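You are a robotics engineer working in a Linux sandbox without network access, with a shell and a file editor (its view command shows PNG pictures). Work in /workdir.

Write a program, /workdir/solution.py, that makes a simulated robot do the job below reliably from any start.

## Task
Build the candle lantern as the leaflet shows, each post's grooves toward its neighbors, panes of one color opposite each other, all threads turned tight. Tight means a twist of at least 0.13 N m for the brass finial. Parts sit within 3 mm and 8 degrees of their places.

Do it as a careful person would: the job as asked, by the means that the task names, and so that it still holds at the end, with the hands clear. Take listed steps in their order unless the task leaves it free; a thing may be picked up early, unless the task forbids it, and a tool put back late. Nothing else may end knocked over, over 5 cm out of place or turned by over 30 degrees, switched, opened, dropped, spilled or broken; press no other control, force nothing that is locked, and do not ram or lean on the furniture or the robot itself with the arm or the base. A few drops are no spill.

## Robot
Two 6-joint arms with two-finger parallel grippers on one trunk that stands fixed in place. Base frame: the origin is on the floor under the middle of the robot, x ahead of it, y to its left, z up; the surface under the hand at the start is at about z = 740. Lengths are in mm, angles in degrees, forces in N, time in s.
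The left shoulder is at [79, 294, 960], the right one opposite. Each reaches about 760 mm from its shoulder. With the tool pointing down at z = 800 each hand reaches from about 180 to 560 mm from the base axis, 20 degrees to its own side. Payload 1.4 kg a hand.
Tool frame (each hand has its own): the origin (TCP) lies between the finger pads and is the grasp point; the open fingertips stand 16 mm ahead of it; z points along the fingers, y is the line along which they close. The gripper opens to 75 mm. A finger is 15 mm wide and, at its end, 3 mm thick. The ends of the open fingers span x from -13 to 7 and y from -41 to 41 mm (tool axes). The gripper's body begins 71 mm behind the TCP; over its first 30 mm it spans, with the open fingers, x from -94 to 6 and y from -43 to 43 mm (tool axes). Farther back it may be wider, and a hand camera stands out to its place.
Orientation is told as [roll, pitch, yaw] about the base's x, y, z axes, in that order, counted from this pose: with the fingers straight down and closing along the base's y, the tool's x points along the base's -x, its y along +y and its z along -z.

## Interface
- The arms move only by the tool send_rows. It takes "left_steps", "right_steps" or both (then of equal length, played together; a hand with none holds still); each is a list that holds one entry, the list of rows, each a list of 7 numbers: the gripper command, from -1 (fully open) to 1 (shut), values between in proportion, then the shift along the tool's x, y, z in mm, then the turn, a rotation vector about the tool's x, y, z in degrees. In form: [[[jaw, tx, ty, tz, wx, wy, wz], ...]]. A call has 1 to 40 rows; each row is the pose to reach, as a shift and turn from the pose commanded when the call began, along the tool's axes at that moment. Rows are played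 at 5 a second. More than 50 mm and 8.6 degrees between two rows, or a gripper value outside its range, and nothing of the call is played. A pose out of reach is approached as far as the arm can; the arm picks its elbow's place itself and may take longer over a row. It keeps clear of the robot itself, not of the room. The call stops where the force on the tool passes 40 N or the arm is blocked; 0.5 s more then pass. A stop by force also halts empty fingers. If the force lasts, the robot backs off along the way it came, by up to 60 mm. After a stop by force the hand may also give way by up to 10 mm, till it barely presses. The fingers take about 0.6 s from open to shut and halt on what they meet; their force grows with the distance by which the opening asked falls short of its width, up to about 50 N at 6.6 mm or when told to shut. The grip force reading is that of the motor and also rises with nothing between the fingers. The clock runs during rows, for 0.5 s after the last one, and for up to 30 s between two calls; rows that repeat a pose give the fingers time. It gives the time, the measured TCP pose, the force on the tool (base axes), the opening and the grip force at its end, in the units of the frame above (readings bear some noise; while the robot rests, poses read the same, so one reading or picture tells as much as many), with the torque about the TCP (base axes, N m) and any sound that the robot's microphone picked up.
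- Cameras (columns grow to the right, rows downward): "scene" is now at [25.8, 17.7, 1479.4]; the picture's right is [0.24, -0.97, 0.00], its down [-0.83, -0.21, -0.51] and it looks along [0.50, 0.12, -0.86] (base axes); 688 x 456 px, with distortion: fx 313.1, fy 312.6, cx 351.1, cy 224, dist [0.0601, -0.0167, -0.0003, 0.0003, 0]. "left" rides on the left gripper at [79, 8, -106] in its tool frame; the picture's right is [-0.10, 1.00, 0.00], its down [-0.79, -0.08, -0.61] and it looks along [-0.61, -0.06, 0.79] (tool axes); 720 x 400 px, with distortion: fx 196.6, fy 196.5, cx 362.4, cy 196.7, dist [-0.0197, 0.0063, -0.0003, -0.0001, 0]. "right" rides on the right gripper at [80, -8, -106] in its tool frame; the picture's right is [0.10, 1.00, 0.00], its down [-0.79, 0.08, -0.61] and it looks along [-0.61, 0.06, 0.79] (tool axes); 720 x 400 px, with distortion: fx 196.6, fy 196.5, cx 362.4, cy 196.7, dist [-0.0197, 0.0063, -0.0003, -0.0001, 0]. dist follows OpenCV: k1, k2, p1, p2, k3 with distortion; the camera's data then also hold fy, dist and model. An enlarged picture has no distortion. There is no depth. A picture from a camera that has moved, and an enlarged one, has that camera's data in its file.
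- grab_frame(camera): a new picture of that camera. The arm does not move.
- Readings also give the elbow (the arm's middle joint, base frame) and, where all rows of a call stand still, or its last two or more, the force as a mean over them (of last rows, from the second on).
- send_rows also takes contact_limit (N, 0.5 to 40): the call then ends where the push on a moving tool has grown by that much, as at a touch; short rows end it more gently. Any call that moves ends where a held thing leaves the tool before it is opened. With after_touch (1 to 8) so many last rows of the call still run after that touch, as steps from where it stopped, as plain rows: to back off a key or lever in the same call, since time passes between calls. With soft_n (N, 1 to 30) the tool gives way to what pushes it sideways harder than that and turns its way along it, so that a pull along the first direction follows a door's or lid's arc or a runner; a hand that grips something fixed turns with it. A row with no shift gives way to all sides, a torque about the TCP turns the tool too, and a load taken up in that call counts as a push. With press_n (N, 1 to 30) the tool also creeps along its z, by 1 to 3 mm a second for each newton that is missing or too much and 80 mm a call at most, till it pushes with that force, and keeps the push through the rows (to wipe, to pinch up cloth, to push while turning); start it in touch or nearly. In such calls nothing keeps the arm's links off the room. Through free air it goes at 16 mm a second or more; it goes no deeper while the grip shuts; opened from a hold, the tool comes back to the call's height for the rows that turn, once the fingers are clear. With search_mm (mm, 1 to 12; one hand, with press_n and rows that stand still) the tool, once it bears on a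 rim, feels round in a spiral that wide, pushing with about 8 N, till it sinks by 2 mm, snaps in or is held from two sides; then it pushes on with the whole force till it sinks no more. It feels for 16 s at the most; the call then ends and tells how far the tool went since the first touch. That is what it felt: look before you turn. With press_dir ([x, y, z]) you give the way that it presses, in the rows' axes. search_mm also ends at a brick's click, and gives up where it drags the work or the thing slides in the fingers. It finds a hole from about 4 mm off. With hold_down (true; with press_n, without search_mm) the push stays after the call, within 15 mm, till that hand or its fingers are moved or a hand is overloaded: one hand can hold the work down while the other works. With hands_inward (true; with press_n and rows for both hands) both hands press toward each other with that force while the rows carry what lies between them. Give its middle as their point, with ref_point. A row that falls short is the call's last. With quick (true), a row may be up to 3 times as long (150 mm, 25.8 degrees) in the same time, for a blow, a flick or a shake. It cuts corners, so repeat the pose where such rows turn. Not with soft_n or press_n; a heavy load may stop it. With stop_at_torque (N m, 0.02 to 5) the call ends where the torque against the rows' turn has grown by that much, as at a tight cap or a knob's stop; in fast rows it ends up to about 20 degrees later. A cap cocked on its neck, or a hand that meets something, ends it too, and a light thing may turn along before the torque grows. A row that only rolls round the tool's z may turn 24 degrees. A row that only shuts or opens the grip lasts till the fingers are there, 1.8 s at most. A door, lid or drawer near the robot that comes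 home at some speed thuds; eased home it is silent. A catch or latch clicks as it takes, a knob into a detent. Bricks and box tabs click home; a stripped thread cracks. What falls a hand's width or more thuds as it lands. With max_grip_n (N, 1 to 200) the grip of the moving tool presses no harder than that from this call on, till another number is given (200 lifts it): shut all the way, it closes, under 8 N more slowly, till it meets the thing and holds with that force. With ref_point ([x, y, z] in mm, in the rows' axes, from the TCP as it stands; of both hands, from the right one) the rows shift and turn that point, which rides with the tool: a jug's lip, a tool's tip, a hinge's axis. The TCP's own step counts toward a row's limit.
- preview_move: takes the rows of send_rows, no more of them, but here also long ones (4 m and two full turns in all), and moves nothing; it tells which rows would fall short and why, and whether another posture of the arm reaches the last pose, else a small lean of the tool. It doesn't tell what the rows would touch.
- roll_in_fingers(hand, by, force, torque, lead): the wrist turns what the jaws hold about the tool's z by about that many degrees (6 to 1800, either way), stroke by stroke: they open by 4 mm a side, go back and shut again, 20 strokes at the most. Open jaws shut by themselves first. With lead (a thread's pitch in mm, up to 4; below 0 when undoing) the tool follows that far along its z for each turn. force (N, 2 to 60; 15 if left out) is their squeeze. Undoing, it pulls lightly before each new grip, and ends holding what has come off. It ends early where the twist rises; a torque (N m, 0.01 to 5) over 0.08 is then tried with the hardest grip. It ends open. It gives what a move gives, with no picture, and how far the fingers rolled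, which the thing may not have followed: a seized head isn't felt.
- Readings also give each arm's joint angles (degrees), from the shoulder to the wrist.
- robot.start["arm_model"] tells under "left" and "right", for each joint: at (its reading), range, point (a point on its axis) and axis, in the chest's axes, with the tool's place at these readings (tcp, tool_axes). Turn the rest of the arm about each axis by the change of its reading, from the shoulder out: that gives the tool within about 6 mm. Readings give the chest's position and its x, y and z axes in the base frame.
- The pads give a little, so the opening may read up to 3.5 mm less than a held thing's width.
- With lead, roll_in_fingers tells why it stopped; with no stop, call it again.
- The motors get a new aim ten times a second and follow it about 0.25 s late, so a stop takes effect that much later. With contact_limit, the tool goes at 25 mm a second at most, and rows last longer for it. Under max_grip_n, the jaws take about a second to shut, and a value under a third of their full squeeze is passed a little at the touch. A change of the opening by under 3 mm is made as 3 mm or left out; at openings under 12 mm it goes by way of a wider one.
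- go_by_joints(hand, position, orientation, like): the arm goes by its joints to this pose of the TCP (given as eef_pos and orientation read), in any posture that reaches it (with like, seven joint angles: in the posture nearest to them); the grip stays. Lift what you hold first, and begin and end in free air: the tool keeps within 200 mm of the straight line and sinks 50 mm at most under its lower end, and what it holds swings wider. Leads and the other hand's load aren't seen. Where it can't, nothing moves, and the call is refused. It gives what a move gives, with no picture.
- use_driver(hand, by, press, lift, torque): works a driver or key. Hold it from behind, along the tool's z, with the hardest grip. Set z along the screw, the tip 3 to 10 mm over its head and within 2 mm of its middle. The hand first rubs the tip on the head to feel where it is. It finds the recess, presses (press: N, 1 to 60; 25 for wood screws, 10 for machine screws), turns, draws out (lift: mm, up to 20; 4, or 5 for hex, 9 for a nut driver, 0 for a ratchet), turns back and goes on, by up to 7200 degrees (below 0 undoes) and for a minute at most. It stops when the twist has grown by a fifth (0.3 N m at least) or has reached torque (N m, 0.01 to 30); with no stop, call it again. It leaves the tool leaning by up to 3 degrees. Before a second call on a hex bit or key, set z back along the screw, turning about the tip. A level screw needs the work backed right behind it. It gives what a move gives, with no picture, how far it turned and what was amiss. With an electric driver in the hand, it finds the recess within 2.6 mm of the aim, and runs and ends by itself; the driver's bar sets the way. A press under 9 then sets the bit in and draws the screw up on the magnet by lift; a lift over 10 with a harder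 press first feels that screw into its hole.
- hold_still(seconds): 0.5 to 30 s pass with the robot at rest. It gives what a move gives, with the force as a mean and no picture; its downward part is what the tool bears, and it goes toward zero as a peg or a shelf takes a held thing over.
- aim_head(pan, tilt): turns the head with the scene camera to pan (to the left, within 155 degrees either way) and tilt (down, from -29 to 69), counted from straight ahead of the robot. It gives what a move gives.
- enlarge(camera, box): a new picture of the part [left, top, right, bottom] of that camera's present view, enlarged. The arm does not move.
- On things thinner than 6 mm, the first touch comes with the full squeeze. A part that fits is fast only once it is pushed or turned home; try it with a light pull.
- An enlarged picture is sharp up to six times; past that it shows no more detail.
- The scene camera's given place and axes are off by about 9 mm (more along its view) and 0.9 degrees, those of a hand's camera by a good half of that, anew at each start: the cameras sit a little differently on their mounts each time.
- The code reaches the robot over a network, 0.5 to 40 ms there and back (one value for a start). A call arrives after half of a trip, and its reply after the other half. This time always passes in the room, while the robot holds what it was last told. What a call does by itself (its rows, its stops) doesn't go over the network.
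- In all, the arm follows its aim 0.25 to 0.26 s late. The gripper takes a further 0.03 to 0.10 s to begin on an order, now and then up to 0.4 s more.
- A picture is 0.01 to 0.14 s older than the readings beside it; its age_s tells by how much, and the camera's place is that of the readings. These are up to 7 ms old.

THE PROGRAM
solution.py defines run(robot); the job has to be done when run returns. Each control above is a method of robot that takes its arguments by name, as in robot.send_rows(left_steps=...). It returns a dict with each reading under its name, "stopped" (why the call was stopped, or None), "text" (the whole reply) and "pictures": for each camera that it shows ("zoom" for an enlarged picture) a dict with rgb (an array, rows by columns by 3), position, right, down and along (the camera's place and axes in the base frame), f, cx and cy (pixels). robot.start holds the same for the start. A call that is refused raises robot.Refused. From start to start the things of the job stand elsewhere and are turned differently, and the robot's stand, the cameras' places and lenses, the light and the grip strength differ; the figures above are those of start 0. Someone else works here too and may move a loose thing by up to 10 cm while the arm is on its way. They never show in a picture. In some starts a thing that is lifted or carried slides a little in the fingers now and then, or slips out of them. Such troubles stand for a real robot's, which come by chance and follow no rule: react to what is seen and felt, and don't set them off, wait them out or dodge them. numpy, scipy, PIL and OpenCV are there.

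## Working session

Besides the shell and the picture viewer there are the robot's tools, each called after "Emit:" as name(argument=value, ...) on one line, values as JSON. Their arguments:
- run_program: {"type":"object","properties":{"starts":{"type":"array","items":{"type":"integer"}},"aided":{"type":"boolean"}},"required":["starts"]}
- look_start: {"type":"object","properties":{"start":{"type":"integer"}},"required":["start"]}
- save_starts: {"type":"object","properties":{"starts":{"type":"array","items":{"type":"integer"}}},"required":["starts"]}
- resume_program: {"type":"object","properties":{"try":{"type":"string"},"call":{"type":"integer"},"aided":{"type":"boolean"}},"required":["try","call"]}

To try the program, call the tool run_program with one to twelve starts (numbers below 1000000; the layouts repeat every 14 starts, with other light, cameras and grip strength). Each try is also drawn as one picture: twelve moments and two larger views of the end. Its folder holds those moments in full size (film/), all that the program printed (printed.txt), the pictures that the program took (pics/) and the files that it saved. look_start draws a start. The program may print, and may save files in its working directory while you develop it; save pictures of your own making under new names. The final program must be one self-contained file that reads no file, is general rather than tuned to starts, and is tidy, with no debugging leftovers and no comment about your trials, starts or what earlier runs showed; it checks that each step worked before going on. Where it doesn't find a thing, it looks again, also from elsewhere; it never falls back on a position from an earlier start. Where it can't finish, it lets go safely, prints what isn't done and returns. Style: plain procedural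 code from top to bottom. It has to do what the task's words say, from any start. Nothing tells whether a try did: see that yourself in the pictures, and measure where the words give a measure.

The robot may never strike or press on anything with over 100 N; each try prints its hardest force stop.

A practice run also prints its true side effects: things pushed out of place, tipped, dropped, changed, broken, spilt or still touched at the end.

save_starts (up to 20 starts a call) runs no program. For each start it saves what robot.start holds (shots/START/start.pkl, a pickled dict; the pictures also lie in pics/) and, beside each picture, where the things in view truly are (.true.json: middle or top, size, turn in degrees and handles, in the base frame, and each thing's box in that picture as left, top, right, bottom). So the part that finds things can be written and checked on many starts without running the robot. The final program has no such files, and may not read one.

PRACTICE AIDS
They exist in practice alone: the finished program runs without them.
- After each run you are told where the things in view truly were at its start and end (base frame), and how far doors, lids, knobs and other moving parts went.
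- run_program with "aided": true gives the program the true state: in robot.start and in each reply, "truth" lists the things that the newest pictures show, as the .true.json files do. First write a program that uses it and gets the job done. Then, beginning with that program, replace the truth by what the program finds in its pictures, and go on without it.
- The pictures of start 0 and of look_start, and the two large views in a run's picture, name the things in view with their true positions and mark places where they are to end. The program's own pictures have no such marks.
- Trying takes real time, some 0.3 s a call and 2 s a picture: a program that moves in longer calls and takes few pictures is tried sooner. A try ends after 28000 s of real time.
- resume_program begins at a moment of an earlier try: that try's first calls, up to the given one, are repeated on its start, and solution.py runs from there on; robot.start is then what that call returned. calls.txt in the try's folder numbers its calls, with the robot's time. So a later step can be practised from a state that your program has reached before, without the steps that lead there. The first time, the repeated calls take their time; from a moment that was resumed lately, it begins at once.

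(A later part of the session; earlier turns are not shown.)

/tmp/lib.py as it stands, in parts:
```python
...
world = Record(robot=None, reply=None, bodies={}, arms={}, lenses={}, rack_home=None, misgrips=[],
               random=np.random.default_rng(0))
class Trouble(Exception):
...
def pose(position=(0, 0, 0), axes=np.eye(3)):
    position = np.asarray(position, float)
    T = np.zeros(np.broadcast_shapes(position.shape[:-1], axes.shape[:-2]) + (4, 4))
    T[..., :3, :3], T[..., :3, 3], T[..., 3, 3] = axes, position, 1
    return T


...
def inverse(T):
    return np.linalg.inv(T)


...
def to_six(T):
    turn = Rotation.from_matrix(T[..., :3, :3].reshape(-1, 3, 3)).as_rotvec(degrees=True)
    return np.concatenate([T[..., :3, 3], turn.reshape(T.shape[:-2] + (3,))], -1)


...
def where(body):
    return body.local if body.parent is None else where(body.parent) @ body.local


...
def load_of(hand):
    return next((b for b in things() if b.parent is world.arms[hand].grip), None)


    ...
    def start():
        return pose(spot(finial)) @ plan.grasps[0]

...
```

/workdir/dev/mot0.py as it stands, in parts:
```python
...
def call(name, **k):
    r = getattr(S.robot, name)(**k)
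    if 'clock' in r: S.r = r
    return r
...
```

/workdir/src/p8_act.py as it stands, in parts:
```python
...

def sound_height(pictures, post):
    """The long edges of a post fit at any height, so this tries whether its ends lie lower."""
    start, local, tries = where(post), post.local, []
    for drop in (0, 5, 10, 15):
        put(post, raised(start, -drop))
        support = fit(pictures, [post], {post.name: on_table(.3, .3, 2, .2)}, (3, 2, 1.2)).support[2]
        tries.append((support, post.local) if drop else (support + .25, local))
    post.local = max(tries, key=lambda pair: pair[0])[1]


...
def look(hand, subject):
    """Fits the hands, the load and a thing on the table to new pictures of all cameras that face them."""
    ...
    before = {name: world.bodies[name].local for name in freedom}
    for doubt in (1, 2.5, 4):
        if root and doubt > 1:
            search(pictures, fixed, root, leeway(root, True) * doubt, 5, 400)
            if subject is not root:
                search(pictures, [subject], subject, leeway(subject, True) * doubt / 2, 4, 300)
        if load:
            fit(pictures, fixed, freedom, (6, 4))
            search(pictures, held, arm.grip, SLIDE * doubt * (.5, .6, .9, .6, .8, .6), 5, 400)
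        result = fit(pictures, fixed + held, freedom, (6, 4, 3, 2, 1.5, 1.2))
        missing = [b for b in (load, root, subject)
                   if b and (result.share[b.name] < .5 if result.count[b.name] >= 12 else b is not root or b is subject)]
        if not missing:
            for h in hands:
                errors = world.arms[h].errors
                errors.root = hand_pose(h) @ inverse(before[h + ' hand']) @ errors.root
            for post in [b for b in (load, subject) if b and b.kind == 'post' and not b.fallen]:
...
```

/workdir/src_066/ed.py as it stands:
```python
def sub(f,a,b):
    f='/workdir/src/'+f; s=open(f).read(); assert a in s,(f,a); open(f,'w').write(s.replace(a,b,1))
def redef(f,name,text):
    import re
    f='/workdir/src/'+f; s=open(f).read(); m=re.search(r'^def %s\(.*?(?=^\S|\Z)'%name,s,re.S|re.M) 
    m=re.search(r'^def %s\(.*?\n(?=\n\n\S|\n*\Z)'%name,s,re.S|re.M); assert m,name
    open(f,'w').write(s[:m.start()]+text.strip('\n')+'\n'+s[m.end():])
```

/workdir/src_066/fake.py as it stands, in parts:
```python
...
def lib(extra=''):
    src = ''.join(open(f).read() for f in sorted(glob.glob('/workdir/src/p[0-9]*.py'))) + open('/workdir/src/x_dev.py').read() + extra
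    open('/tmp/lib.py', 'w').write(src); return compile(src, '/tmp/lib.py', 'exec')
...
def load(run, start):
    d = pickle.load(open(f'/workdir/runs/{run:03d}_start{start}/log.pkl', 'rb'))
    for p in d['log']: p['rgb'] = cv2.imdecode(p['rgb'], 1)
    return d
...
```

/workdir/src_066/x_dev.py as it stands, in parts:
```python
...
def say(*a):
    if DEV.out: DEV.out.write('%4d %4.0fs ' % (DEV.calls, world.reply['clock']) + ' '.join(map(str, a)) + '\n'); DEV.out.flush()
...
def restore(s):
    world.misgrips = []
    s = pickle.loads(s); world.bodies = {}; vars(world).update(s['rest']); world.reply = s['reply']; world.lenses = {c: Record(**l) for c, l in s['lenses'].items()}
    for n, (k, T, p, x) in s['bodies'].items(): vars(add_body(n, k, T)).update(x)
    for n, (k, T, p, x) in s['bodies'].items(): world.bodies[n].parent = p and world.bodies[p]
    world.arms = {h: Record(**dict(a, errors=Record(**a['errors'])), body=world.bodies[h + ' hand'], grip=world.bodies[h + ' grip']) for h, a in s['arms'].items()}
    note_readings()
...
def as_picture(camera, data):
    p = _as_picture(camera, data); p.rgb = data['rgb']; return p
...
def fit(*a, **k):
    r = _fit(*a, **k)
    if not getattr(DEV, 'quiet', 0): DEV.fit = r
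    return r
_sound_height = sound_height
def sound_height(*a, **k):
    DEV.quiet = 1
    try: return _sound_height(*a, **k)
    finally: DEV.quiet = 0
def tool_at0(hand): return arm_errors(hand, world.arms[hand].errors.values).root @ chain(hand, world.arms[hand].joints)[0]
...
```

View /workdir/v/p.png

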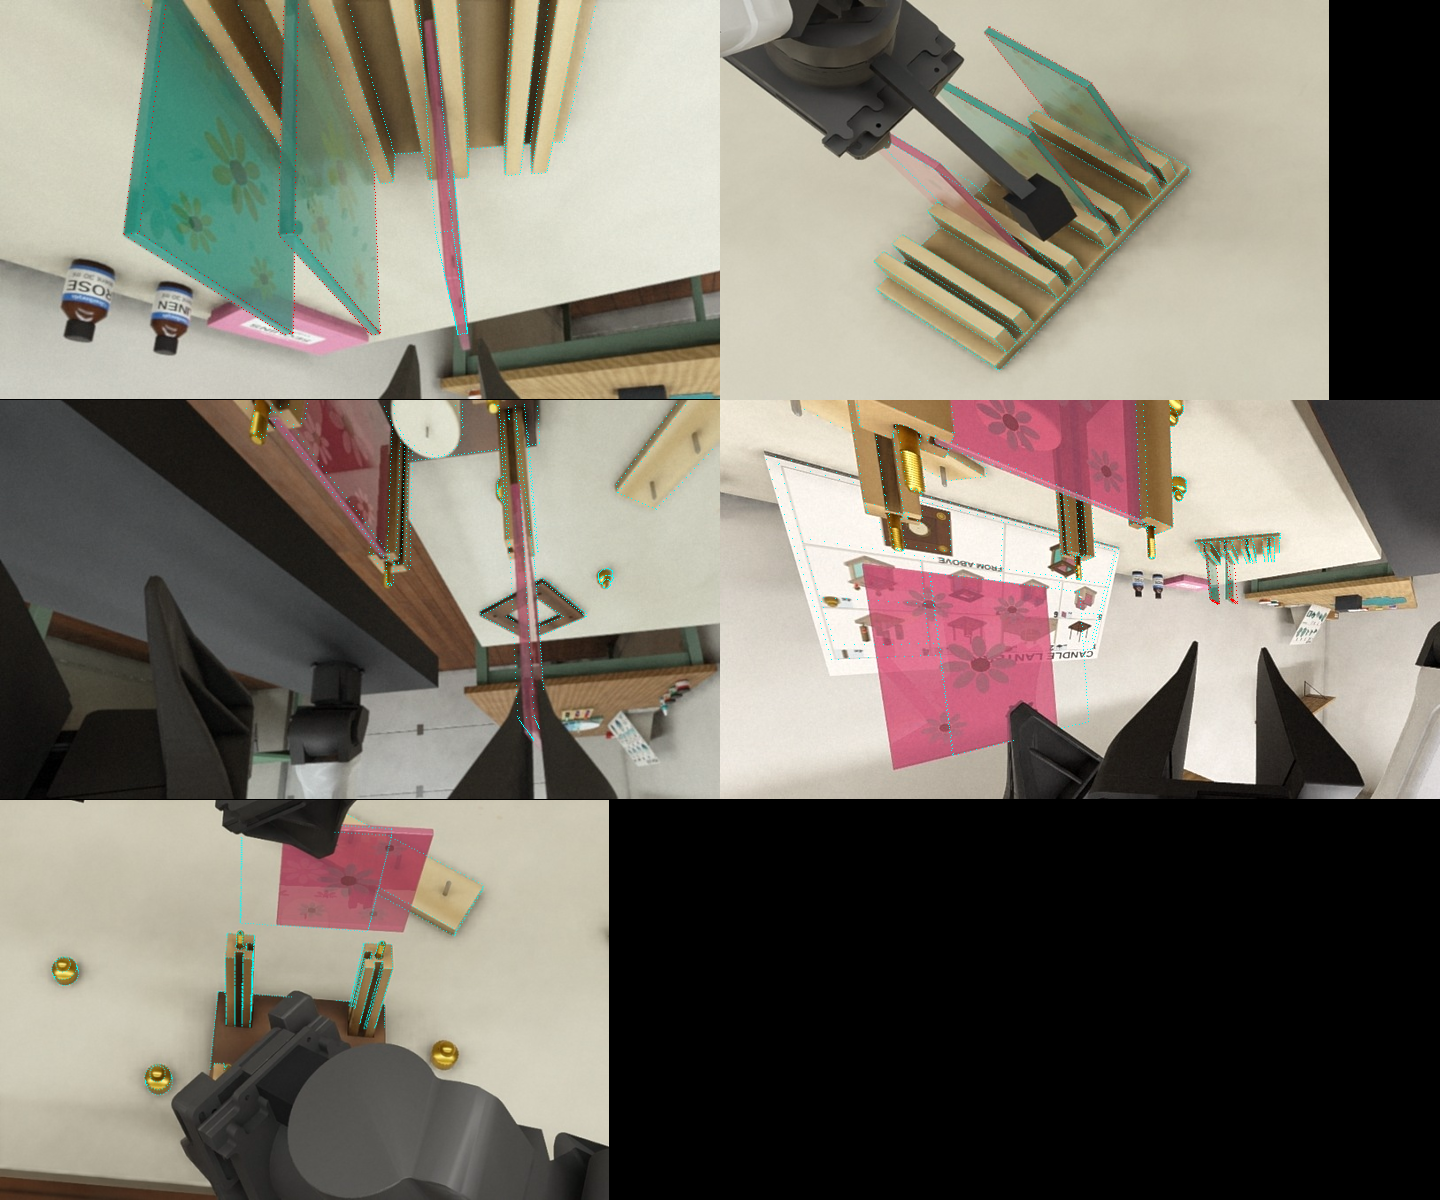

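```bash
cd /workdir/src; cat p4_see.py
```

```text
# ---------------------------------------------------------------- pictures

def camera_pose(picture):
    u, _, v = np.linalg.svd(np.column_stack([picture['right'], picture['down'], picture['along']]))
    return pose(picture['position'], u @ v)


def window(camera, points, pad):
    """The middle and half size of the part of a camera's view that holds these points."""
    lens = world.lenses[camera]
    seen = apply(inverse(where(world.bodies[camera])), points)
    slope = np.clip(seen[:, :2] / np.maximum(seen[:, 2:], 1), -2.2, 2.2)
    pixels = np.clip(slope * (1 + lens.k1 * (slope ** 2).sum(1, keepdims=True)) * lens.f + lens.centre, 0, lens.size)
    half = np.clip(np.ptp(pixels, axis=0) / 2 + pad, lens.size / 12, lens.size / 2)
    return np.clip((pixels.min(0) + pixels.max(0)) / 2, half, lens.size - half), half


def enlarged(camera, middle, half):
    box = np.concatenate([np.maximum(middle - half, 0), np.minimum(middle + half, world.lenses[camera].size)])
    return command('enlarge', camera=camera, box=box.tolist())['pictures']['zoom']


def snap(camera, points, pad=12.):
    """An enlarged picture of these points."""
    return as_picture(camera, enlarged(camera, *window(camera, points, pad)))


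def mosaic(camera, points):
    """A picture of these points that is joined from four enlarged ones."""
    middle, half = window(camera, points, 0)
    tiles = [enlarged(camera, middle + corner * half / 2, half / 2 + 6) for corner in CORNERS]
    f = np.mean([tile['f'] for tile in tiles])
    low = np.min([-np.array([t['cx'], t['cy']]) * f / t['f'] for t in tiles], 0)
    high = np.max([(np.array(t['rgb'].shape[1::-1]) - (t['cx'], t['cy'])) * f / t['f'] for t in tiles], 0)
    size = (high - low).astype(int)
    rgb = np.zeros((size[1], size[0], 3), np.float32)
    for tile in tiles:
        scale = f / tile['f']
        shift = np.array([[scale, 0, -tile['cx'] * scale - low[0]], [0, scale, -tile['cy'] * scale - low[1]]])
        part = cv2.warpAffine(tile['rgb'].astype(np.float32), shift, size, borderValue=(-1e4,) * 3)
        both = (part[..., 1] > 30) & (rgb[..., 1] > 30)
        gain = np.median(rgb[both] / (part[both] + 1e-3)) if both.any() else 1
        rgb = np.where(rgb > 0, rgb, np.maximum(part * gain, 0))
    return as_picture(camera, dict(rgb=rgb, f=f, cx=-low[0], cy=-low[1]))


def as_picture(camera, data):
    return Record(camera=world.bodies[camera], f=data['f'], centre=np.array([data['cx'], data['cy']]),
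                  smooth=cv2.GaussianBlur(data['rgb'].astype(np.float32), (0, 0), .7), size=np.array(data['rgb'].shape[1::-1]),
                  maps={}, robot=robot_solids(camera))


def robot_solids(camera):
    """The faces of the hands and the arms as they stand now, in a camera's frame."""
    back, ball, solids = inverse(where(world.bodies[camera])), faces_of(prism(circle(BALL, count=6), -BALL, BALL)), []
    for hand, arm in world.arms.items():
        solids += [faces @ inverse(back @ hand_pose(hand)) for faces in arm.body.shape.faces]
        if hand != camera:
            solids += [ball @ pose(-middle) for middle in apply(back, arm_balls(hand, arm.joints))]
    return solids


def corners_of(bodies):
    return np.vstack([apply(where(b), b.shape.box) for b in bodies])


def project(picture, seen):
    return seen[..., :2] / np.maximum(seen[..., 2:], 1.) * picture.f + picture.centre


def inside(picture, seen, border=3):
    pixels = project(picture, seen)
    return (seen[..., 2] > 25) & ((pixels > border) & (pixels < picture.size - 1 - border)).all(-1)


def solids_in(picture):
    """The faces of all solids that may hide something in this picture, in the camera's frame, and their colours."""
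    back, solids = inverse(where(picture.camera)), [(faces, 'grey') for faces in picture.robot]
    for body in filter(found, things()):
        T = back @ where(body)
        seen = apply(T, body.shape.box)
        pixels = project(picture, seen)
        if (seen[:, 2] > 0).any() and (pixels.max(0) > 0).all() and (pixels.min(0) < picture.size).all():
            solids += [(f @ inverse(T), 'grey' if body.kind == 'leaflet' else body.shape.colour) for f in body.shape.faces]
    faces, colours = zip(*solids)
    return stack_faces(faces).astype(np.float32), np.array(colours)


def blockers(picture):
    return solids_in(picture)[0]


def entering(faces, seen):
    """For each point in the camera's frame and each solid, after what share of its way the line of sight enters that."""
    slope = faces[..., :3] @ seen.T.astype(np.float32)
    slope[np.abs(slope) < 1e-6] = 1e-6
    cross = -(faces[..., 3:] + .3) / slope
    enter, leave = np.where(slope < 0, cross, -np.inf).max(1), np.where(slope > 0, cross, np.inf).min(1)
    return np.where((enter < leave) & (enter > .1), enter, np.inf).T


def unhidden(faces, seen):
    """Which points, given in the camera's frame, have a free line of sight."""
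    return entering(faces, seen).min(-1) >= 1


def outline(form, eye, spacing):
    """Points on the edges and silhouettes of a shape as seen from eye, and their directions."""
    stride, lines = max(int(spacing), 1), []
    for x, y, low, high, radius in form.tubes:
        toward = np.arctan2(eye[1] - y, eye[0] - x)
        aside = np.arccos(radius / max(np.hypot(eye[0] - x, eye[1] - y), radius))
        for angle in (toward - aside, toward + aside):
            lines.append(prism([(x + radius * np.cos(angle), y + radius * np.sin(angle))], low, high))
    for height, radius in form.balls:
        across = np.linalg.svd([eye - height * UP])[2][1:]
        points = circle(radius, count=20) @ across + height * UP
        lines += list(zip(points, np.roll(points, 1, 0)))
    points, ways = line_points(lines, stride)
    return np.vstack([form.points[stride // 2::stride], points]), np.vstack([form.ways[stride // 2::stride], ways])


def edges_in(picture, body, faces, pixels=7.):
    """The visible edge points of a body in the camera's frame, and the normals of the edges in the picture."""
    T = inverse(where(picture.camera)) @ where(body)
    spacing = min(pixels * length(apply(T, [body.shape.middle])[0]) / picture.f, body.shape.radius / 8)
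    points, ways = outline(body.shape, inverse(T)[:3, 3], spacing)
    seen, ways = apply(T, points), ways @ T[:3, :3].T
    shown = inside(picture, seen)
    seen, ways = seen[shown], ways[shown]
    along = project(picture, seen + .1 * ways) - project(picture, seen)
    shown = unhidden(faces, seen) & (length(along) > .015 * picture.f / length(seen))
    return seen[shown], (along[shown] / length(along[shown])[:, None])[:, ::-1] * (-1, 1)


def nearest_edges(picture, pixels, normals, spread):
    """How far along each normal the likeliest edge of the picture lies, and how clear it is (0 to 1)."""
    reach = int(np.ceil(2.5 * spread)) + 1
    steps = np.arange(-reach - 1, reach + 2)
    profile = 0
    for shift in range(-2, 3):
        grid = ((pixels + shift * normals[:, ::-1] * (1, -1))[:, None] + steps[:, None] * normals[:, None]).astype(np.float32)
        profile = profile + cv2.remap(picture.smooth, grid, None, cv2.INTER_LINEAR, borderMode=cv2.BORDER_REPLICATE) / 5
    slope = length(profile[:, 2:] - profile[:, :-2]) / 2
    contrast = slope[:, 1:-1] / (cv2.blur(profile.mean(2), (9, 1), borderType=cv2.BORDER_REPLICATE)[:, 2:-2] + 25)
    peak = (slope[:, 1:-1] >= slope[:, :-2]) & (slope[:, 1:-1] > slope[:, 2:]) & (contrast > .012)
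    score = peak * np.sqrt(np.minimum(contrast, .15)) * np.exp(-.5 * (steps[2:-2] / spread) ** 2)
    i, j = np.arange(len(pixels)), score.argmax(1)
    a, b, c = slope[i, j], slope[i, j + 1], slope[i, j + 2]
    offset = steps[j + 2] + np.clip(.5 * (a - c) / np.minimum(a - 2 * b + c, -1e-6), -1, 1)
    return offset, peak[i, j] * np.minimum(contrast[i, j] / .06, 1)


def fit(pictures, bodies, freedom, spreads=(4, 3, 2, 1.5, 1.2)):
    """Moves the bodies named in freedom until the edges of the given bodies lie on those in the pictures.

    freedom holds, for each name, how far that body may be off along and about its own axes. Gives for each body the
    share of its edge points that fit and their number, for each move the share among the points that bear on it, and
    the covariance of the moves.
    """
    free = [world.bodies[name] for name in freedom]
    scale = np.concatenate([np.asarray(f, float) for f in freedom.values()])
    origins, moves = [b.local for b in free], np.zeros(len(scale))
    for spread in spreads:
        slopes, offsets, weights, owners = [np.zeros((0, len(scale)))], [[]], [[]], [[]]
        for picture in pictures:
            faces, back = blockers(picture), inverse(where(picture.camera))
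            for index, body in enumerate(bodies):
                seen, normals = edges_in(picture, body, faces)
                if len(seen) == 0:
                    continue
                offset, weight = nearest_edges(picture, project(picture, seen), normals, spread)
                pull = np.column_stack([normals, -(normals * seen[:, :2]).sum(1) / seen[:, 2]]) * picture.f / seen[:, 2:]
                slope = np.zeros((len(seen), len(free), 6))
                for k, mover in enumerate(free):
                    sign = any(b is mover for b in lineage(body)) - any(b is mover for b in lineage(picture.camera))
                    if sign:
                        T = back @ where(mover)
                        twist = np.radians(np.cross(seen - T[:3, 3], pull))
                        slope[:, k] = sign * np.hstack([pull @ T[:3, :3], twist @ T[:3, :3]])
                slopes.append(slope.reshape(len(seen), -1) * scale)
                offsets.append(offset)
                weights.append(weight)
                owners.append(np.full(len(seen), index))
        slopes, offsets, weights, owners = map(np.concatenate, (slopes, offsets, weights, owners))
        step = np.zeros(len(scale))
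        for _ in range(5):
            trust = weights / (1 + (2 * (slopes @ step - offsets) / spread) ** 2) / max(spread, 2) ** 2
            knowledge = slopes.T @ (trust[:, None] * slopes) + np.eye(len(scale))
            step = np.linalg.solve(knowledge, slopes.T @ (trust * offsets) - moves)
        moves += step
        for body, origin, six in zip(free, origins, (moves * scale).reshape(-1, 6)):
            body.local = origin @ from_six(six)
    good = (np.abs(slopes @ step - offsets) < 1) & (weights > 0)
    count = {b.name: int((owners == i).sum()) for i, b in enumerate(bodies)}
    share = {b.name: good[owners == i].sum() / max(count[b.name], 1) for i, b in enumerate(bodies)}
    return Record(share=share, count=count, overall=good.sum() / max(len(good), 1),
                  support=good @ slopes ** 2 / ((slopes ** 2).sum(0) + 1e-9),
                  covariance=np.linalg.inv(knowledge) * np.outer(scale, scale))


# Colours beside the table's, as the logarithms of brightness, red over green and green over blue: mean and spread.
COLOURS = {'walnut': ((-.9, .26, .21), (.33, .09, .09)), 'pine': ((-.4, .14, .26), (.25, .055, .085)),
           'brass': ((-.8, .25, .85), (.7, .2, .2)), 'pink': ((-.48, .39, -.1), (.35, .16, .1)),
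           'teal': ((-.6, -.55, .06), (.4, .25, .1)), 'ivory': ((-.05, .01, .03), (.25, .04, .06)),
           'table': ((-.08, 0, .01), (.17, .03, .04))}


def lookup(picture, image, seen, *layer):
    x, y = np.moveaxis(np.clip(project(picture, seen).round(), 0, picture.size - 1).astype(int), -1, 0)
    return image[(*layer, y, x)]


def sector(picture, seen, ahead):
    """The layer of an edge map for edges that run from the points seen toward those ahead."""
    return np.round((bearing(project(picture, ahead) - project(picture, seen)) + 90) / 22.5).astype(int) % 8


def table_depth(picture, pixels):
    """The points of the table's plane that these pixels show, in the camera's frame."""
    T, rays = where(picture.camera), np.column_stack([(pixels - picture.centre) / picture.f, np.ones(len(pixels))])
    return rays * (T[2, 3] - TABLE) / np.maximum(-rays @ T[2, :3], .2)[:, None]


def table_colour(picture):
    """The colour of the bare table in a picture, or in the camera's last one that showed enough of it."""
    lens, T = world.lenses[picture.camera.name], where(picture.camera)
    seen = table_depth(picture, world.random.uniform(0, picture.size - 1, (1500, 2)))
    points = apply(T, seen)
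    seen = seen[(room_on_table(points) > 15) & (points[:, 2] < TABLE + 1)]
    colours = lookup(picture, picture.smooth, seen[unhidden(blockers(picture), seen)])
    if len(colours) > 60:
        lens.table = np.median(colours[colours.sum(1) >= np.percentile(colours.sum(1), 40)], 0)
    return lens.table


def room_on_table(points):
    """How far inside the table's edges these points lie."""
    return -(points[..., :2] @ world.table[:, :2].T + world.table[:, 2]).max(-1)


def colour_map(picture, colour):
    """For each pixel, from 0 to 1, how like this colour it is."""
    if 'features' not in picture.maps:
        red, green, blue = np.moveaxis(np.log((picture.smooth + 8) / (table_colour(picture).astype(np.float32) + 8)), -1, 0)
        picture.maps['features'] = (red + green + blue) / 3, red - green, np.minimum(green - blue, .9)
    if colour not in picture.maps:
        square = sum(((f - mean) / spread) ** 2 for f, mean, spread in zip(picture.maps['features'], *COLOURS[colour]))
        picture.maps[colour] = cv2.GaussianBlur(1 / (1 + (square / 4) ** 3), (0, 0), 1.)
    return picture.maps[colour]


def edge_map(picture, blur):
    """For eight directions and each pixel, from 0 to 255, how near an edge with that normal is."""
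    if blur not in picture.maps:
        xx = xy = yy = 0
        for channel in cv2.split(picture.smooth):
            gx, gy = cv2.Sobel(np.log(channel + 25), -1, 1, 0) / 8, cv2.Sobel(np.log(channel + 25), -1, 0, 1) / 8
            xx, xy, yy = xx + gx * gx, xy + gx * gy, yy + gy * gy
        layers = []
        for angle in np.arange(8, dtype=np.float32) * np.pi / 8:
            across = np.abs(xx * np.cos(angle) ** 2 + xy * np.sin(2 * angle) + yy * np.sin(angle) ** 2)
            layer = np.clip((np.sqrt(across) - 1.5 * np.sqrt(np.abs(xx + yy - across)) - .004) / .035, 0, 1)
            layer = cv2.dilate((255 * layer).astype(np.uint8), np.ones((2 * int(blur / 2) + 1,) * 2))
            layers.append(cv2.GaussianBlur(layer, (0, 0), blur / 2 + .3))
        picture.maps[blur] = np.array(layers)
    return picture.maps[blur]


def thin(points, count):
    return points[world.random.permutation(len(points))[:count]]


def template(picture, bodies, count=250):
    """What shows of the bodies, in the camera's frame: edge points with normals, and points of each colour."""
    faces, back = blockers(picture), inverse(where(picture.camera))
    edges = thin(np.vstack([np.hstack(edges_in(picture, b, faces)) for b in bodies]), count)
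    ways = np.column_stack([edges[:, 4], -edges[:, 3], np.zeros(len(edges))])
    paint = {}
    for body in bodies:
        seen = apply(back @ where(body), thin(body.shape.paint, 400) * (.92, .92, 1))
        seen = seen[inside(picture, seen)]
        on_top = apply(back @ where(body), body.shape.box)[:, 2].min()
        front = seen * (np.minimum(1, max(on_top, 30) / seen[:, 2]) if len(bodies) == 1 else 1 - 4 / length(seen))[:, None]
        paint.setdefault(body.shape.colour, []).append(seen[unhidden(faces, front)])
    paint = {colour: thin(np.vstack(points), count // 2) for colour, points in paint.items()}
    return Record(edges=edges[:, :3], ways=ways, paint={c: p for c, p in paint.items() if len(p) > 5})


def match(picture, marks, moves, blur, vacant=None):
    """How well a template fits the picture's colours and its edges after each of these moves."""
    def counts(seen):
        return inside(picture, seen, 0) * (1 if vacant is None else lookup(picture, vacant, seen))

    colour, edge = np.zeros(len(moves)), np.zeros(len(moves))
    for name, points in marks.paint.items():
        seen = apply(moves, points)
        colour += (lookup(picture, colour_map(picture, name), seen) * counts(seen)).mean(-1) / len(marks.paint)
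    if blur and len(marks.edges):
        seen = apply(moves, marks.edges)
        layer = sector(picture, seen, apply(moves, marks.edges + marks.ways))
        edge = (lookup(picture, edge_map(picture, blur), seen, layer) * counts(seen)).mean(-1) / 255
    return colour, edge


def search(pictures, bodies, mover, spread, rounds=4, count=600):
    """Tries random moves of mover and keeps the one after which the bodies fit the pictures best."""
    views = [(p, template(p, bodies), inverse(where(p.camera)) @ where(mover)) for p in pictures]
    middle, spread = np.zeros(6), np.asarray(spread, float)
    width = spread.copy()
    for blur in [6] * (rounds - 2) + [2, 2]:
        sixes = np.vstack([np.zeros(6), middle, middle + world.random.normal(0, 1, (count, 6)) * width])
        score = -.004 * ((sixes / (spread + 1e-9)) ** 2).sum(1)
        for picture, marks, T in views:
            moves = inverse(from_six(sixes)) if mover is picture.camera else T @ from_six(sixes) @ inverse(T)
            score += sum(match(picture, marks, moves, blur)) / len(views)
        best = sixes[np.argsort(-score)[:12]]
        middle, width = best[0], .7 * best.std(0) + .1 * width
    mover.local = mover.local @ from_six(middle)
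    return score.max()


def on_table(shift, turn, lift=1e-3, lean=1e-3):
    return np.array([shift, shift, lift, lean, lean, turn])
```

```bash
cd /workdir/src; cat p6z_hunt.py
```

```text
# ---------------------------------------------------------------- finding things again, also parts that have fallen

# By how much a part may lean when it rests on something level.
RESTING = {'cup': (0, 90, 180), 'candle': (0, 90, 180), 'frame': (0,), 'base': (0,), 'post': (0, 90, 90, 90),
           'finial': (0, 90, 118), **dict.fromkeys(PANES, (90,))}
SIGHTS = all_round(160)
PLAIN_EDGE = .3
LIKELY, SURE = .3, .65
HAND_DRIFT = np.repeat((1, .25), 3)
FLAT = pose((0, -PANE_HEIGHT / 2, 2.5), about(AHEAD, -90))


@lru_cache
def aspects(kind):
    """Points inside a shape and on it, and for each direction in SIGHTS its visible edges and how large it looks."""
    form, views = SHAPES[kind], []
    faces, corners = stack_faces(form.faces), np.vstack(form.solids)
    for sight in SIGHTS:
        eye = form.middle + 400 * sight
        points, ways = outline(form, eye, 1 + form.radius // 30)
        weights = unhidden(faces @ pose(eye), points - eye) * length(np.cross(ways, sight))
        picks = np.searchsorted(weights.cumsum(), weights.sum() * (np.arange(70) + .5) / 70)
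        views.append((points[picks], ways[picks], weights.sum(), ConvexHull(corners @ np.linalg.svd([sight])[2][1:].T).volume))
    points, ways, extent, area = map(np.array, zip(*views))
    inner = world.random.uniform(form.box.min(0), form.box.max(0), (1000, 3))
    inner = inner[((faces[..., :3] @ inner.T + faces[..., 3:]).max(1) < -.8).any(0)]
    return Record(points=points, ways=ways, extent=extent / extent.mean(), area=area / area.mean(), inner=inner[:50],
                  outer=np.vstack([thin(corners, 32), thin(form.skin, 50)]))


def clues(picture, colour):
    """What a picture shows that the known things do not explain: patches of a colour, and edges, coarse and fine."""
    faces, colours = solids_in(picture)
    cells = picture.size * 170 // picture.size[0]
    pixels = (np.stack(np.meshgrid(*map(np.arange, cells)), -1).reshape(-1, 2) + .5) * picture.size / cells
    seen = table_depth(picture, pixels)
    shares = piecewise(lambda part: entering(faces, part), seen, 1500)
    bare = np.where(room_on_table(apply(where(picture.camera), seen)) > 0, 'table', 'grey')
    behind = np.where(shares.min(1) < 1, colours[shares.argmin(1)], bare)

    def spread_out(values):
        return cv2.resize(values.reshape(cells[::-1]).astype(np.float32), picture.size, interpolation=cv2.INTER_NEAREST)

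    paint = colour_map(picture, colour) - sum(spread_out(behind == c) * colour_map(picture, c) for c in COLOURS if c in behind)
    paint *= 1 - cv2.dilate(spread_out((behind == 'grey') | (behind == colour)), np.ones((5, 5)))
    known = np.zeros((8, *picture.size[::-1]), np.uint8)
    for body in standing():
        points, normals = edges_in(picture, body, faces, 2)
        x, y = project(picture, points).astype(int).T
        for turn in (-1, 0, 1):
            known[(np.round(bearing(normals) / 22.5).astype(int) + turn) % 8, y, x] = 255
    edges = {}
    for blur in (10, 3):
        near = np.array([cv2.dilate(layer, np.ones((blur + 5,) * 2)) > 0 for layer in known]) | (spread_out(behind == 'grey') > 0)
        edges[blur] = np.where(near, np.minimum(edge_map(picture, blur), int(255 * PLAIN_EDGE)), edge_map(picture, blur))
    picture.maps.clear()
    return Record(picture=picture, back=inverse(where(picture.camera)), paint=paint, edges=edges,
                  depth=spread_out(seen[:, 2] * np.minimum(shares.min(1), 1)))


def evidence(clue, kind, T, blur):
    """How much a picture speaks for a part in each of these poses; what is hidden counts neither for nor against."""
    picture, look, C = clue.picture, aspects(kind), clue.back @ T
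    view = ((inverse(C)[:, :3, 3] - SHAPES[kind].middle) @ SIGHTS.T).argmax(1)

    def shows(seen):
        return inside(picture, seen, 0) & (seen[..., 2] < lookup(picture, clue.depth, seen) + 6)

    inner, seen = apply(C, look.inner), apply(C, look.points[view])
    layer = sector(picture, seen, apply(C, look.points[view] + look.ways[view]))
    edge = (lookup(picture, clue.edges[blur], seen, layer) / 255 - PLAIN_EDGE) * shows(seen)
    paint = lookup(picture, clue.paint, inner) * shows(inner)
    return paint.mean(-1) * look.area[view] + 1.5 * edge.mean(-1) * look.extent[view]


def relief(bodies):
    """A map of the table: for each square mm, the height of those of the bodies that stand there."""
    heights = np.full((1400, 1000), TABLE, np.float32)
    for solid in sorted((apply(where(b), s) for b in bodies for s in b.shape.solids), key=lambda s: s[:, 2].max()):
        cv2.fillConvexPoly(heights, cv2.convexHull((solid[:, :2] + (0, 700)).astype(np.int32)), solid[:, 2].max())
    return heights


def on_map(values, points):
    x, y = np.moveaxis(np.nan_to_num(points[..., :2]), -1, 0)
    return values[np.clip(y + 700, 0, 1399).astype(int), np.clip(x, 0, 999).astype(int)]


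def supports():
    """The relief of all that a part may rest on."""
    return cv2.erode(relief(standing()), np.ones((5, 5)))


def gap_under(kind, T, heights):
    """How far a part in these poses could sink; below zero it lies too deep."""
    points = apply(T, aspects(kind).outer)
    return (points[..., 2] - on_map(heights, points)).min(-1)


def berths(kind):
    """Where a part of this kind can sit in something: pairs of that thing and the pose in it."""
    places = [('base', SEATS.get(kind, ())), ('holder', PEG_SEATS if kind == 'post' else ()),
              ('rack', SLOT_SEATS if kind in PANES else ())]
    return [(world.bodies[name], seat) for name, seats in places for seat in seats if found(world.bodies[name])]


def may_fall(body):
    return body.kind in RESTING and (body.kind != 'base' or body.dropped)


def about_middle(kind, axes):
    return pose(SHAPES[kind].middle, axes) @ pose(-SHAPES[kind].middle)


def middle_of(kind, T):
    return apply(T, [SHAPES[kind].middle])[..., 0, :]


def random_poses(kind, places):
    """Poses of a part with its middle at these places: half of them as on something level, half of them leaning."""
    count, random = len(places), world.random
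    spin = about(UP, random.choice((0, 90, 180, 270), count) * (kind == 'post'))
    axes = about(UP, random.uniform(0, 360, count)) @ about(AHEAD, random.choice(RESTING[kind], count)) @ spin
    lean = about(AHEAD, random.choice((0, 0, 25, 90), count) * random.uniform(0, 1, count))
    return pose(places, about(UP, random.uniform(0, 360, count)) @ lean @ axes) @ pose(-SHAPES[kind].middle)


def likeliest(pictures, body, places, count):
    """The poses of a lost part that explain the pictures best, and their scores: random guesses, bred for some rounds.

    It also gives the likeliest of the poses in which the part would sit in something.
    """
    kind, heights, found_clues = body.kind, supports(), [clues(picture, body.shape.colour) for picture in pictures]
    turns = [*QUARTERS, *upright(BASE_TOP * UP - POCKET_FLOOR * UP, ALL_ROUND)] if kind == 'post' else QUARTERS
    seats = np.array([where(parent) @ seat @ turn for parent, seat in berths(kind) for turn in turns] + [NOWHERE])
    near = max(body.shape.radius / 4, 12)

    def lowered(T):
        return piecewise(lambda part: raised(part, -gap_under(kind, part, heights)), T, 2000)

    def score(T, blur):
        seated = cKDTree(middle_of(kind, seats)).query(middle_of(kind, T))[0] < 5
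        gaps = np.abs(gap_under(kind, T, heights))
        unlikely = np.minimum(gaps / 20, 1) if len(pictures) == 1 else np.minimum(gaps / 80, .15)
        return np.mean([evidence(clue, kind, T, blur) for clue in found_clues], 0) - unlikely * ~seated

    def fittest(T, scores, groups, each):
        """The best few of each of the best groups of like poses."""
        marks, chosen = np.hstack([middle_of(kind, T), T[:, :3, 2] * near]), []
        left = np.argsort(-scores)
        while len(left) and len(chosen) < groups:
            like = length(marks[left] - marks[left[0]]) < near
            chosen.append(left[like][:each])
            left = left[~like]
        return np.concatenate(chosen)

    T = np.concatenate([seats, lowered(random_poses(kind, places))])
    for step, groups in ((1, 120), (.7, 60), (.5, 30), (.35, 20), (.25, 12), (.15, 10), (.1, 8), (.06, 8)):
        blur = 10 if step > .3 else 3
        T = T[fittest(T, piecewise(lambda part: score(part, blur), T, 2000), groups, 3)]
        parents = T[world.random.integers(len(T), size=3000)]
        sixes = world.random.normal(0, step, (3000, 6)) * np.repeat((7, 14), 3) * (world.random.uniform(size=(3000, 6)) < .6)
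        middles = middle_of(kind, parents)
        children = pose(middles) @ from_six(sixes) @ pose(-middles) @ parents
        T = np.concatenate([T, children[:1500], lowered(children[1500:])])
    scores = piecewise(lambda part: score(part, 3), T, 2000)
    best = fittest(T, scores, count, 1)
    return Record(poses=T[best], scores=scores[best], seat=seats[(score(seats, 10) + score(seats, 3)).argmax()],
                  score=lambda pose_: score(pose_[None], 3)[0])


def wick_shows(pictures, T):
    """How clearly the pictures show a wick on a candle in the pose T."""
    total = 0
    for picture in pictures:
        seen = apply(inverse(where(picture.camera)) @ T, np.arange(70., 76)[:, None] * UP)
        if inside(picture, seen, 9).all() and unhidden(blockers(picture), seen).all():
            across = np.arange(-4, 4.1, .25)[:, None, None] * unit(np.cross(seen[-1] - seen[0], seen[0]))
            light = np.log(lookup(picture, picture.smooth, seen + across).mean((1, 2)) + 8)
            left, right = light[:-14] - light[7:-7], light[14:] - light[7:-7]
            total += np.sqrt(np.maximum(left * right, 0).max()) - .05
    return total


def lies_flat(body):
    return body.kind in PANES and abs(where(body)[2, 1]) > .9993 and middle_of(body.kind, where(body))[2] < TABLE + 5.5


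def foot_travel(body, T):
    """The ends of a post look alike; its foot is likely the one that lies nearer to where the foot was."""
    return length(T[:2, 3] - body.last[:2, 3]) if body.kind == 'post' and body.last is not None else 0


def settle_in(body):
    """Notes how a part that was found lies: in a seat, upright on the table, or fallen."""
    if body.kind not in ROUND + ('base',):
        body.local = min(body.local, body.local @ FLIPS[body.kind], key=lambda T: lean_of(T) + foot_travel(body, T) / 3)
    for parent, seat in berths(body.kind):
        miss = inverse(where(parent) @ seat) @ body.local
        if lean_of(miss) < 6 and length(miss[:2, 3]) < 4 and abs(miss[2, 3]) < 8:
            attach(body, parent)
            return
    leans = lean_of(body.local) > (3 if body.shape.radius > 90 else 7)
    body.fallen = leans or abs(body.local[2, 3] - TABLE) > 4 or body.kind in PANES
    if not body.fallen:
        body.local = upright((*middle_of(body.kind, body.local)[:2], TABLE), yaw_of(body.local))
    elif lies_flat(body):
        body.local = upright((*middle_of(body.kind, body.local)[:2], TABLE), bearing(body.local[:3, 2]) - 90) @ FLAT
    elif body.kind in ROUND:
        body.local = body.local @ upright(yaw=bearing(body.local[2, :2]))


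FLIPS = {kind: about_middle(kind, about(unit(AHEAD + LEFT * (kind == 'post')), 180)) for kind in RESTING}


def free_hands():
    return [hand for hand, arm in world.arms.items() if arm.calibrated and not load_of(hand)]


def inspect(body, T, least=LIKELY):
    """Looks from three sides at a place where a lost part may lie, about in the pose T. Gives whether it is there."""
    middle, points = middle_of(body.kind, T), apply(T, aspects(body.kind).inner[:12])
    region = middle + all_round(14) * (body.shape.radius + 30)
    before, body.local = snap('scene', region, 0), T
    for hand in sorted(free_hands(), key=lambda h: length(middle - shoulder(h))):
        watch(hand, points, unit(np.array([.2, -SIDE[hand], -1])), ignore=[body])
    body.local = NOWHERE
    pictures = [snap(hand, region, 0) for hand in free_hands() if in_view(hand, hand_pose(hand), points).mean() > .5]
    seen = apply(inverse(where(before.camera)), np.vstack([points, region]))
    pictures.append(max(snap('scene', region, 0), before, key=lambda picture: unhidden(stack_faces(picture.robot), seen).sum()))
    return recognise(pictures, body, T, least)


def recognise(pictures, body, T, least):
    """Fits a lost part to close pictures of the place round the pose T. Gives whether it is there."""
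    def fitted(guess, freedom, bonus):
        body.local = guess
        share = fit(pictures, [body], {body.name: freedom}, (4, 3, 2, 1.5)).overall
        return Record(pose=body.local, share=share, score=guesses.score(body.local) + bonus)

    fit(pictures, standing(), {hand + ' hand': HAND_DRIFT for hand in SIDE}, (8, 6, 4, 3, 2))
    places = middle_of(body.kind, T) + world.random.normal(0, 8 + body.shape.radius / 6, (25000, 3))
    guesses = likeliest(pictures, body, places, 4)
    alike = QUARTERS if body.kind == 'post' else [pose(), FLIPS[body.kind]] if body.kind in ROUND else [pose()]
    likely = guesses.poses[guesses.scores > guesses.scores[0] - .25]
    fits = [fitted(guess @ turn, np.repeat((3, 4), 3), 0) for guess in likely for turn in alike]
    if guesses.score(guesses.seat) > max(LIKELY, guesses.scores[0] - .35):
        turns = QUARTERS if body.kind == 'post' else [pose()]
        fits += [fitted(guesses.seat @ turn, on_table(.3, 2, 1, .3), .25) for turn in turns]
    best = max(fits, key=lambda f: f.score + f.share)
    body.local = best.pose
    if body.kind == 'candle':
        body.local = max(best.pose, best.pose @ FLIPS['candle'], key=lambda T: wick_shows(pictures, T))
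    merit = best.score + max(best.share - .55, 0) - .2 * (len(pictures) == 1)
    if body.kind not in ROUND and body.last is not None:
        merit -= max(length(middle_of(body.kind, best.pose) - middle_of(body.kind, body.last)) - 200, 0) / 300
    if merit > least and best.share > .35 and room_on_table(middle_of(body.kind, best.pose)) > -5:
        settle_in(body)
    else:
        body.local = NOWHERE
        body.hints.append(best)
    return found(body)


def find_lost(picture, lost, leads=()):
    """Looks for lost things all over a picture, and inspects the places where parts may lie, the likeliest first."""
    leads = list(leads)
    for body in [b for b in lost if not found(b)]:
        if not may_fall(body):
            find(picture, body)
            continue
        places = world.random.uniform(WORK_AREA.min(0), WORK_AREA.max(0), (200000, 3))
        if body.last is not None:
            places[:60000] = middle_of(body.kind, body.last) + world.random.normal(0, 80, (60000, 3))
        places[:, 2], reach = TABLE, 660 + body.shape.radius / 2
        places = places[(distance_to_arms(places) < reach) & (room_on_table(places) > -10)]
        places = np.vstack([places[inside(picture, apply(inverse(where(picture.camera)), places), -40)][:90000], places[:1]])
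        guesses = likeliest([picture], body, places, 8)
        leads += [(score, body, T) for score, T in zip(guesses.scores, guesses.poses)
                  if score > LIKELY and distance_to_arms(middle_of(body.kind, T)) < reach]
    tried = []
    for _, body, T in sorted(leads, key=lambda lead: -lead[0]):
        place = middle_of(body.kind, T)
        before = [p for kind, p in tried if kind == body.kind]
        if not found(body) and len(before) < (2 if body.sought else 5) and all(length(place - p) > 30 for p in before):
            tried.append((body.kind, place))
            inspect(body, T, SURE)


def seek_from_above(lost):
    """Looks for things with the hand cameras, first where the scene camera cannot see."""
    points = WORK_AREA[(distance_to_arms(WORK_AREA) < 720) & (room_on_table(WORK_AREA) > 10)] + 12 * UP
    points = points[floor_points().query(points[:, :2])[0] > 12]
    hidden = ~in_sight(spot(world.bodies['scene']), points, surroundings('left', postures=[]))
    points = np.vstack([thin(points[hidden], 110), thin(points, 90)])
    weights = np.where(np.arange(len(points)) < min(hidden.sum(), 110), 1, .15)
    for body in [b for b in lost if b.last is not None]:
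        weights *= 1 + 4 * (length(points[:, :2] - body.last[:2, 3]) < 130)
    for _ in range(8 if free_hands() else 0):
        if all(map(found, lost)):
            break
        park_both()
        views = {hand: best_view(hand, points, weights) for hand in free_hands()}
        hand = max(views, key=lambda h: views[h][1] @ weights)
        joints, shown = views[hand]
        weights[shown] *= .05
        if shown.any() and try_travel(hand, joints, 35):
            settle(hand)
            find_lost(mosaic(hand, np.vstack([points[shown] + offset for offset in prism(rectangle(30, 30), -12, 60)])), lost)


def covered(stand):
    """Whether a part that has just been dropped may lie on this thing and hide it."""
    dropped = [b for b in things() if b.dropped and not (found(b) or b.sought)]
    return not may_fall(stand) and any(length(b.last[:2, 3] - spot(stand)[:2]) < stand.shape.radius + 50 for b in dropped)


def resurvey(suspect=None):
    """With both arms aside, checks that the things are where the model has them, and seeks those that are not.

    A thing that stays hidden is not sought in earnest again until it is needed.
    """
    park_both()
    rest()
    for root in [b for b in standing() if b.parent is None]:
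        shown = in_sight(spot(world.bodies['scene']), thin(skin_points([root]), 60), surroundings('left', family(root)))
        before = root.local
        if root.fallen or ((root.kind not in ROUND or shown.mean() > .5) and not confirm('scene', root)):
            root.local = before
            if not covered(root):
                lose(root)
    if suspect:
        suspect.sought = False
        if may_fall(suspect) and any(suspect is b for b in standing()):
            lose(suspect)
    lost = sorted((b for b in things() if b.parent is None and not found(b)), key=may_fall)
    wanted = [b for b in lost if not b.sought]
    if lost:
        traces = [b for b in wanted if may_fall(b) and b.last is not None]
        find_lost(overview(), lost, [(SURE, b, raised(b.last, -max(gap_under(b.kind, b.last, supports()), 0))) for b in traces])
    if not all(map(found, wanted)):
        seek_from_above(wanted)
    for body in wanted:
        if not found(body) and body.hints and (body is suspect or body.dropped):
            inspect(body, max(body.hints, key=lambda hint: hint.score).pose)
        body.sought = not found(body)
    park_both()
```

```bash
cd /workdir/src; cat > /tmp/e.py <<'E'
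from ed import *
redef('p8_act.py', 'sound_height', '''
def sound(pictures, body, axis, shifts):
    """Long edges fit anywhere along their length, so this tries whether the ends of a body lie elsewhere on that axis."""
    local, freedom, tries = body.local, np.array([.3, .3, .3, .2, .2, .3]), []
    freedom[axis] = 2
    for shift in (0, *shifts):
        body.local = local @ pose(shift * np.eye(3)[axis])
        support = fit(pictures, [body], {body.name: freedom}, (3, 2, 1.2)).support[axis]
        tries.append((support, body.local) if shift else (support + .25, local))
        if tries[0][0] > 1:
            break
    body.local = max(tries, key=lambda pair: pair[0])[1]
''')
sub('p8_act.py', """                sound_height(pictures, post)
""", """                sound(pictures, post, 2, (-5, -10, -15))
            if subject and subject.parent is world.bodies['rack']:
                sound(pictures, subject, 0, np.linspace(-33, 33, 12))
""")
sub('p8_act.py', "SLIDE * doubt * (.5, .6, .9, .6, .8, .6)", "SLIDE * doubt * (doubt * .6, .6, .9, .6, .8, .6)")
sub('x_dev.py', "_sound_height = sound_height\ndef sound_height(*a, **k):\n    DEV.quiet = 1\n    try: return _sound_height(*a, **k)\n    finally: DEV.quiet = 0",
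 "_sound = sound\ndef sound(p, b, *a):\n    DEV.quiet = 1; T = b.local\n    try: return _sound(p, b, *a)\n    finally:\n        DEV.quiet = 0\n        if b.local is not T: say('  SOUND', b.name, to_six(inverse(T) @ b.local))")
E
python3 - < /tmp/e.py; grep -n "sound" p*.py
cat > t_lk.py <<'E'
# re-run logged looks offline: t_lk.py run:start:call...   or  t_lk.py rack run start...
from fake import *
exec(lib())
settle=lambda h:None
def relook(e):
    restore(e['after']); pics={p['cam']:as_picture(p['cam'], dict(p, rgb=cv2.imdecode(p['rgb'],1))) for p in e['pics']}
    globals()['snap']=lambda c,p,pad=0: pics[c]
    h,s=e['args'][0],e['args'][1] and world.bodies[e['args'][1]]; b=load_of(h) or s; T=where(b); t=time.time()
    try: look(h,s); r='ok'
    except Trouble as x: r=str(x)
    except KeyError as x: r='nopic'
    return '%s %s %s %.1fs'%(b.name, r, to_six(inverse(T)@where(b)), time.time()-t)
if sys.argv[1]=='rack':
    for S in sys.argv[3:]:
        d=pickle.load(open(f'/workdir/runs/{int(sys.argv[2]):03d}_start{S}/log.pkl','rb'))
        for e in d['log']:
            if e['f']=='look' and str(e['args'][1]).startswith('pane') and pickle.loads(e['after'])['bodies'][e['args'][1]][2]=='rack':
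                restore(e['after']); b=world.bodies[e['args'][1]]; T=b.local; t=time.time()
                pics=[as_picture(p['cam'], dict(p, rgb=cv2.imdecode(p['rgb'],1))) for p in e['pics']]
                s0=fit(pics,[b],{b.name:(2,.3,.3,.2,.2,.3)},(3,2,1.2)).support[0]; b.local=T
                sound(pics,b,0,np.linspace(-33,33,12)); print(S,e['call'],b.name,'%.2f'%s0,to_six(inverse(T)@b.local)[:1],'%.1fs'%(time.time()-t),end=' | ')
        print()
else:
  for a in sys.argv[1:]:
    run,S,c=map(int,a.split(':'))
    d=pickle.load(open(f'/workdir/runs/{run:03d}_start{S}/log.pkl','rb'))
    e=min([e for e in d['log'] if e['f']=='look'],key=lambda e:abs(e['call']+3-c)); print(a,relook(e))
E
python3 t_lk.py 68:173:686 68:173:636 68:173:705 68:173:726 68:173:747 68:173:768 68:173:789 68:173:876; python3 t_lk.py rack 68 168 169 170 172 173 174 175 176 177
```

```text
p8_act.py:21:def sound(pictures, body, axis, shifts):
p8_act.py:78:                sound(pictures, post, 2, (-5, -10, -15))
p8_act.py:80:                sound(pictures, subject, 0, np.linspace(-33, 33, 12))
68:173:686 pane 1 the pane 1 is not where it was [ 0.  0.  0. -0.  0.  0.] 1.4s
68:173:636 pane 0 ok [-0.   0.1 -0.   0.1 -0.   0. ] 0.2s
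68:173:705 pane 1 ok [-25.   -0.6  -0.    0.4   0.1   0.6] 3.0s
68:173:726 pane 1 ok [-25.1  -0.3  -0.2   0.5   0.1   0.2] 2.8s
68:173:747 pane 1 ok [-26.1   0.8  -0.1   0.5   0.2   0.2] 2.8s
68:173:768 pane 1 ok [-26.    4.6   5.2   1.3   6.6  -0.2] 1.2s
68:173:789 pane 1 ok [-26.2   4.4   1.5   1.    3.6   0.1] 1.3s
68:173:876 pane 1 ok [-3.6  0.2  0.3 -0.3  1.6 -0.2] 0.5s
168 563 pane 0 0.88 [0.] 0.0s | 168 607 pane 1 0.82 [-0.] 0.0s | 168 651 pane 2 0.64 [-0.] 0.2s | 168 929 pane 3 0.92 [-0.] 0.0s | 
169 575 pane 0 0.65 [0.] 0.2s | 169 670 pane 1 0.63 [-0.] 0.2s | 169 714 pane 2 0.79 [-0.] 0.0s | 169 786 pane 3 0.52 [0.] 0.1s | 
170 520 pane 1 0.60 [0.] 0.2s | 170 1396 pane 0 0.83 [0.] 0.0s | 170 1458 pane 3 0.50 [0.] 0.2s | 170 1503 pane 3 0.70 [0.] 0.2s | 170 1559 pane 2 0.54 [-0.] 0.2s | 
172 540 pane 0 0.69 [0.] 0.2s | 172 681 pane 1 0.73 [0.] 0.2s | 172 725 pane 2 0.55 [0.] 0.1s | 172 791 pane 3 0.65 [-0.] 0.1s | 
173 636 pane 0 0.70 [0.] 0.1s | 173 686 pane 1 0.63 [-26.2] 0.1s | 173 947 pane 1 0.68 [0.] 0.2s | 173 954 pane 1 0.73 [0.] 0.1s | 173 1016 pane 2 0.94 [0.] 0.0s | 173 1129 pane 3 0.84 [0.] 0.0s | 
174 645 pane 0 0.83 [-0.] 0.0s | 174 689 pane 1 0.82 [0.] 0.0s | 174 751 pane 0 0.73 [0.] 0.2s | 174 807 pane 2 0.88 [-0.] 0.0s | 174 1016 pane 3 0.72 [0.] 0.2s | 
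175 827 pane 0 0.97 [-0.] 0.0s | 175 877 pane 1 0.86 [-0.] 0.0s | 175 921 pane 2 0.89 [0.] 0.0s | 175 965 pane 3 0.76 [-0.] 0.0s | 175 1182 pane 3 0.80 [0.] 0.0s | 175 1189 pane 3 0.78 [0.] 0.0s | 
176 545 pane 0 0.85 [-0.] 0.0s | 176 680 pane 1 0.77 [0.] 0.0s | 176 742 pane 2 0.84 [0.] 0.0s | 176 863 pane 3 0.91 [0.] 0.0s | 
177 621 pane 0 0.68 [0.] 0.2s | 177 681 pane 1 0.61 [-0.] 0.2s | 177 728 pane 1 0.48 [0.] 0.2s | 177 778 pane 2 0.55 [-0.] 0.2s | 177 850 pane 3 0.53 [0.] 0.2s | 
```

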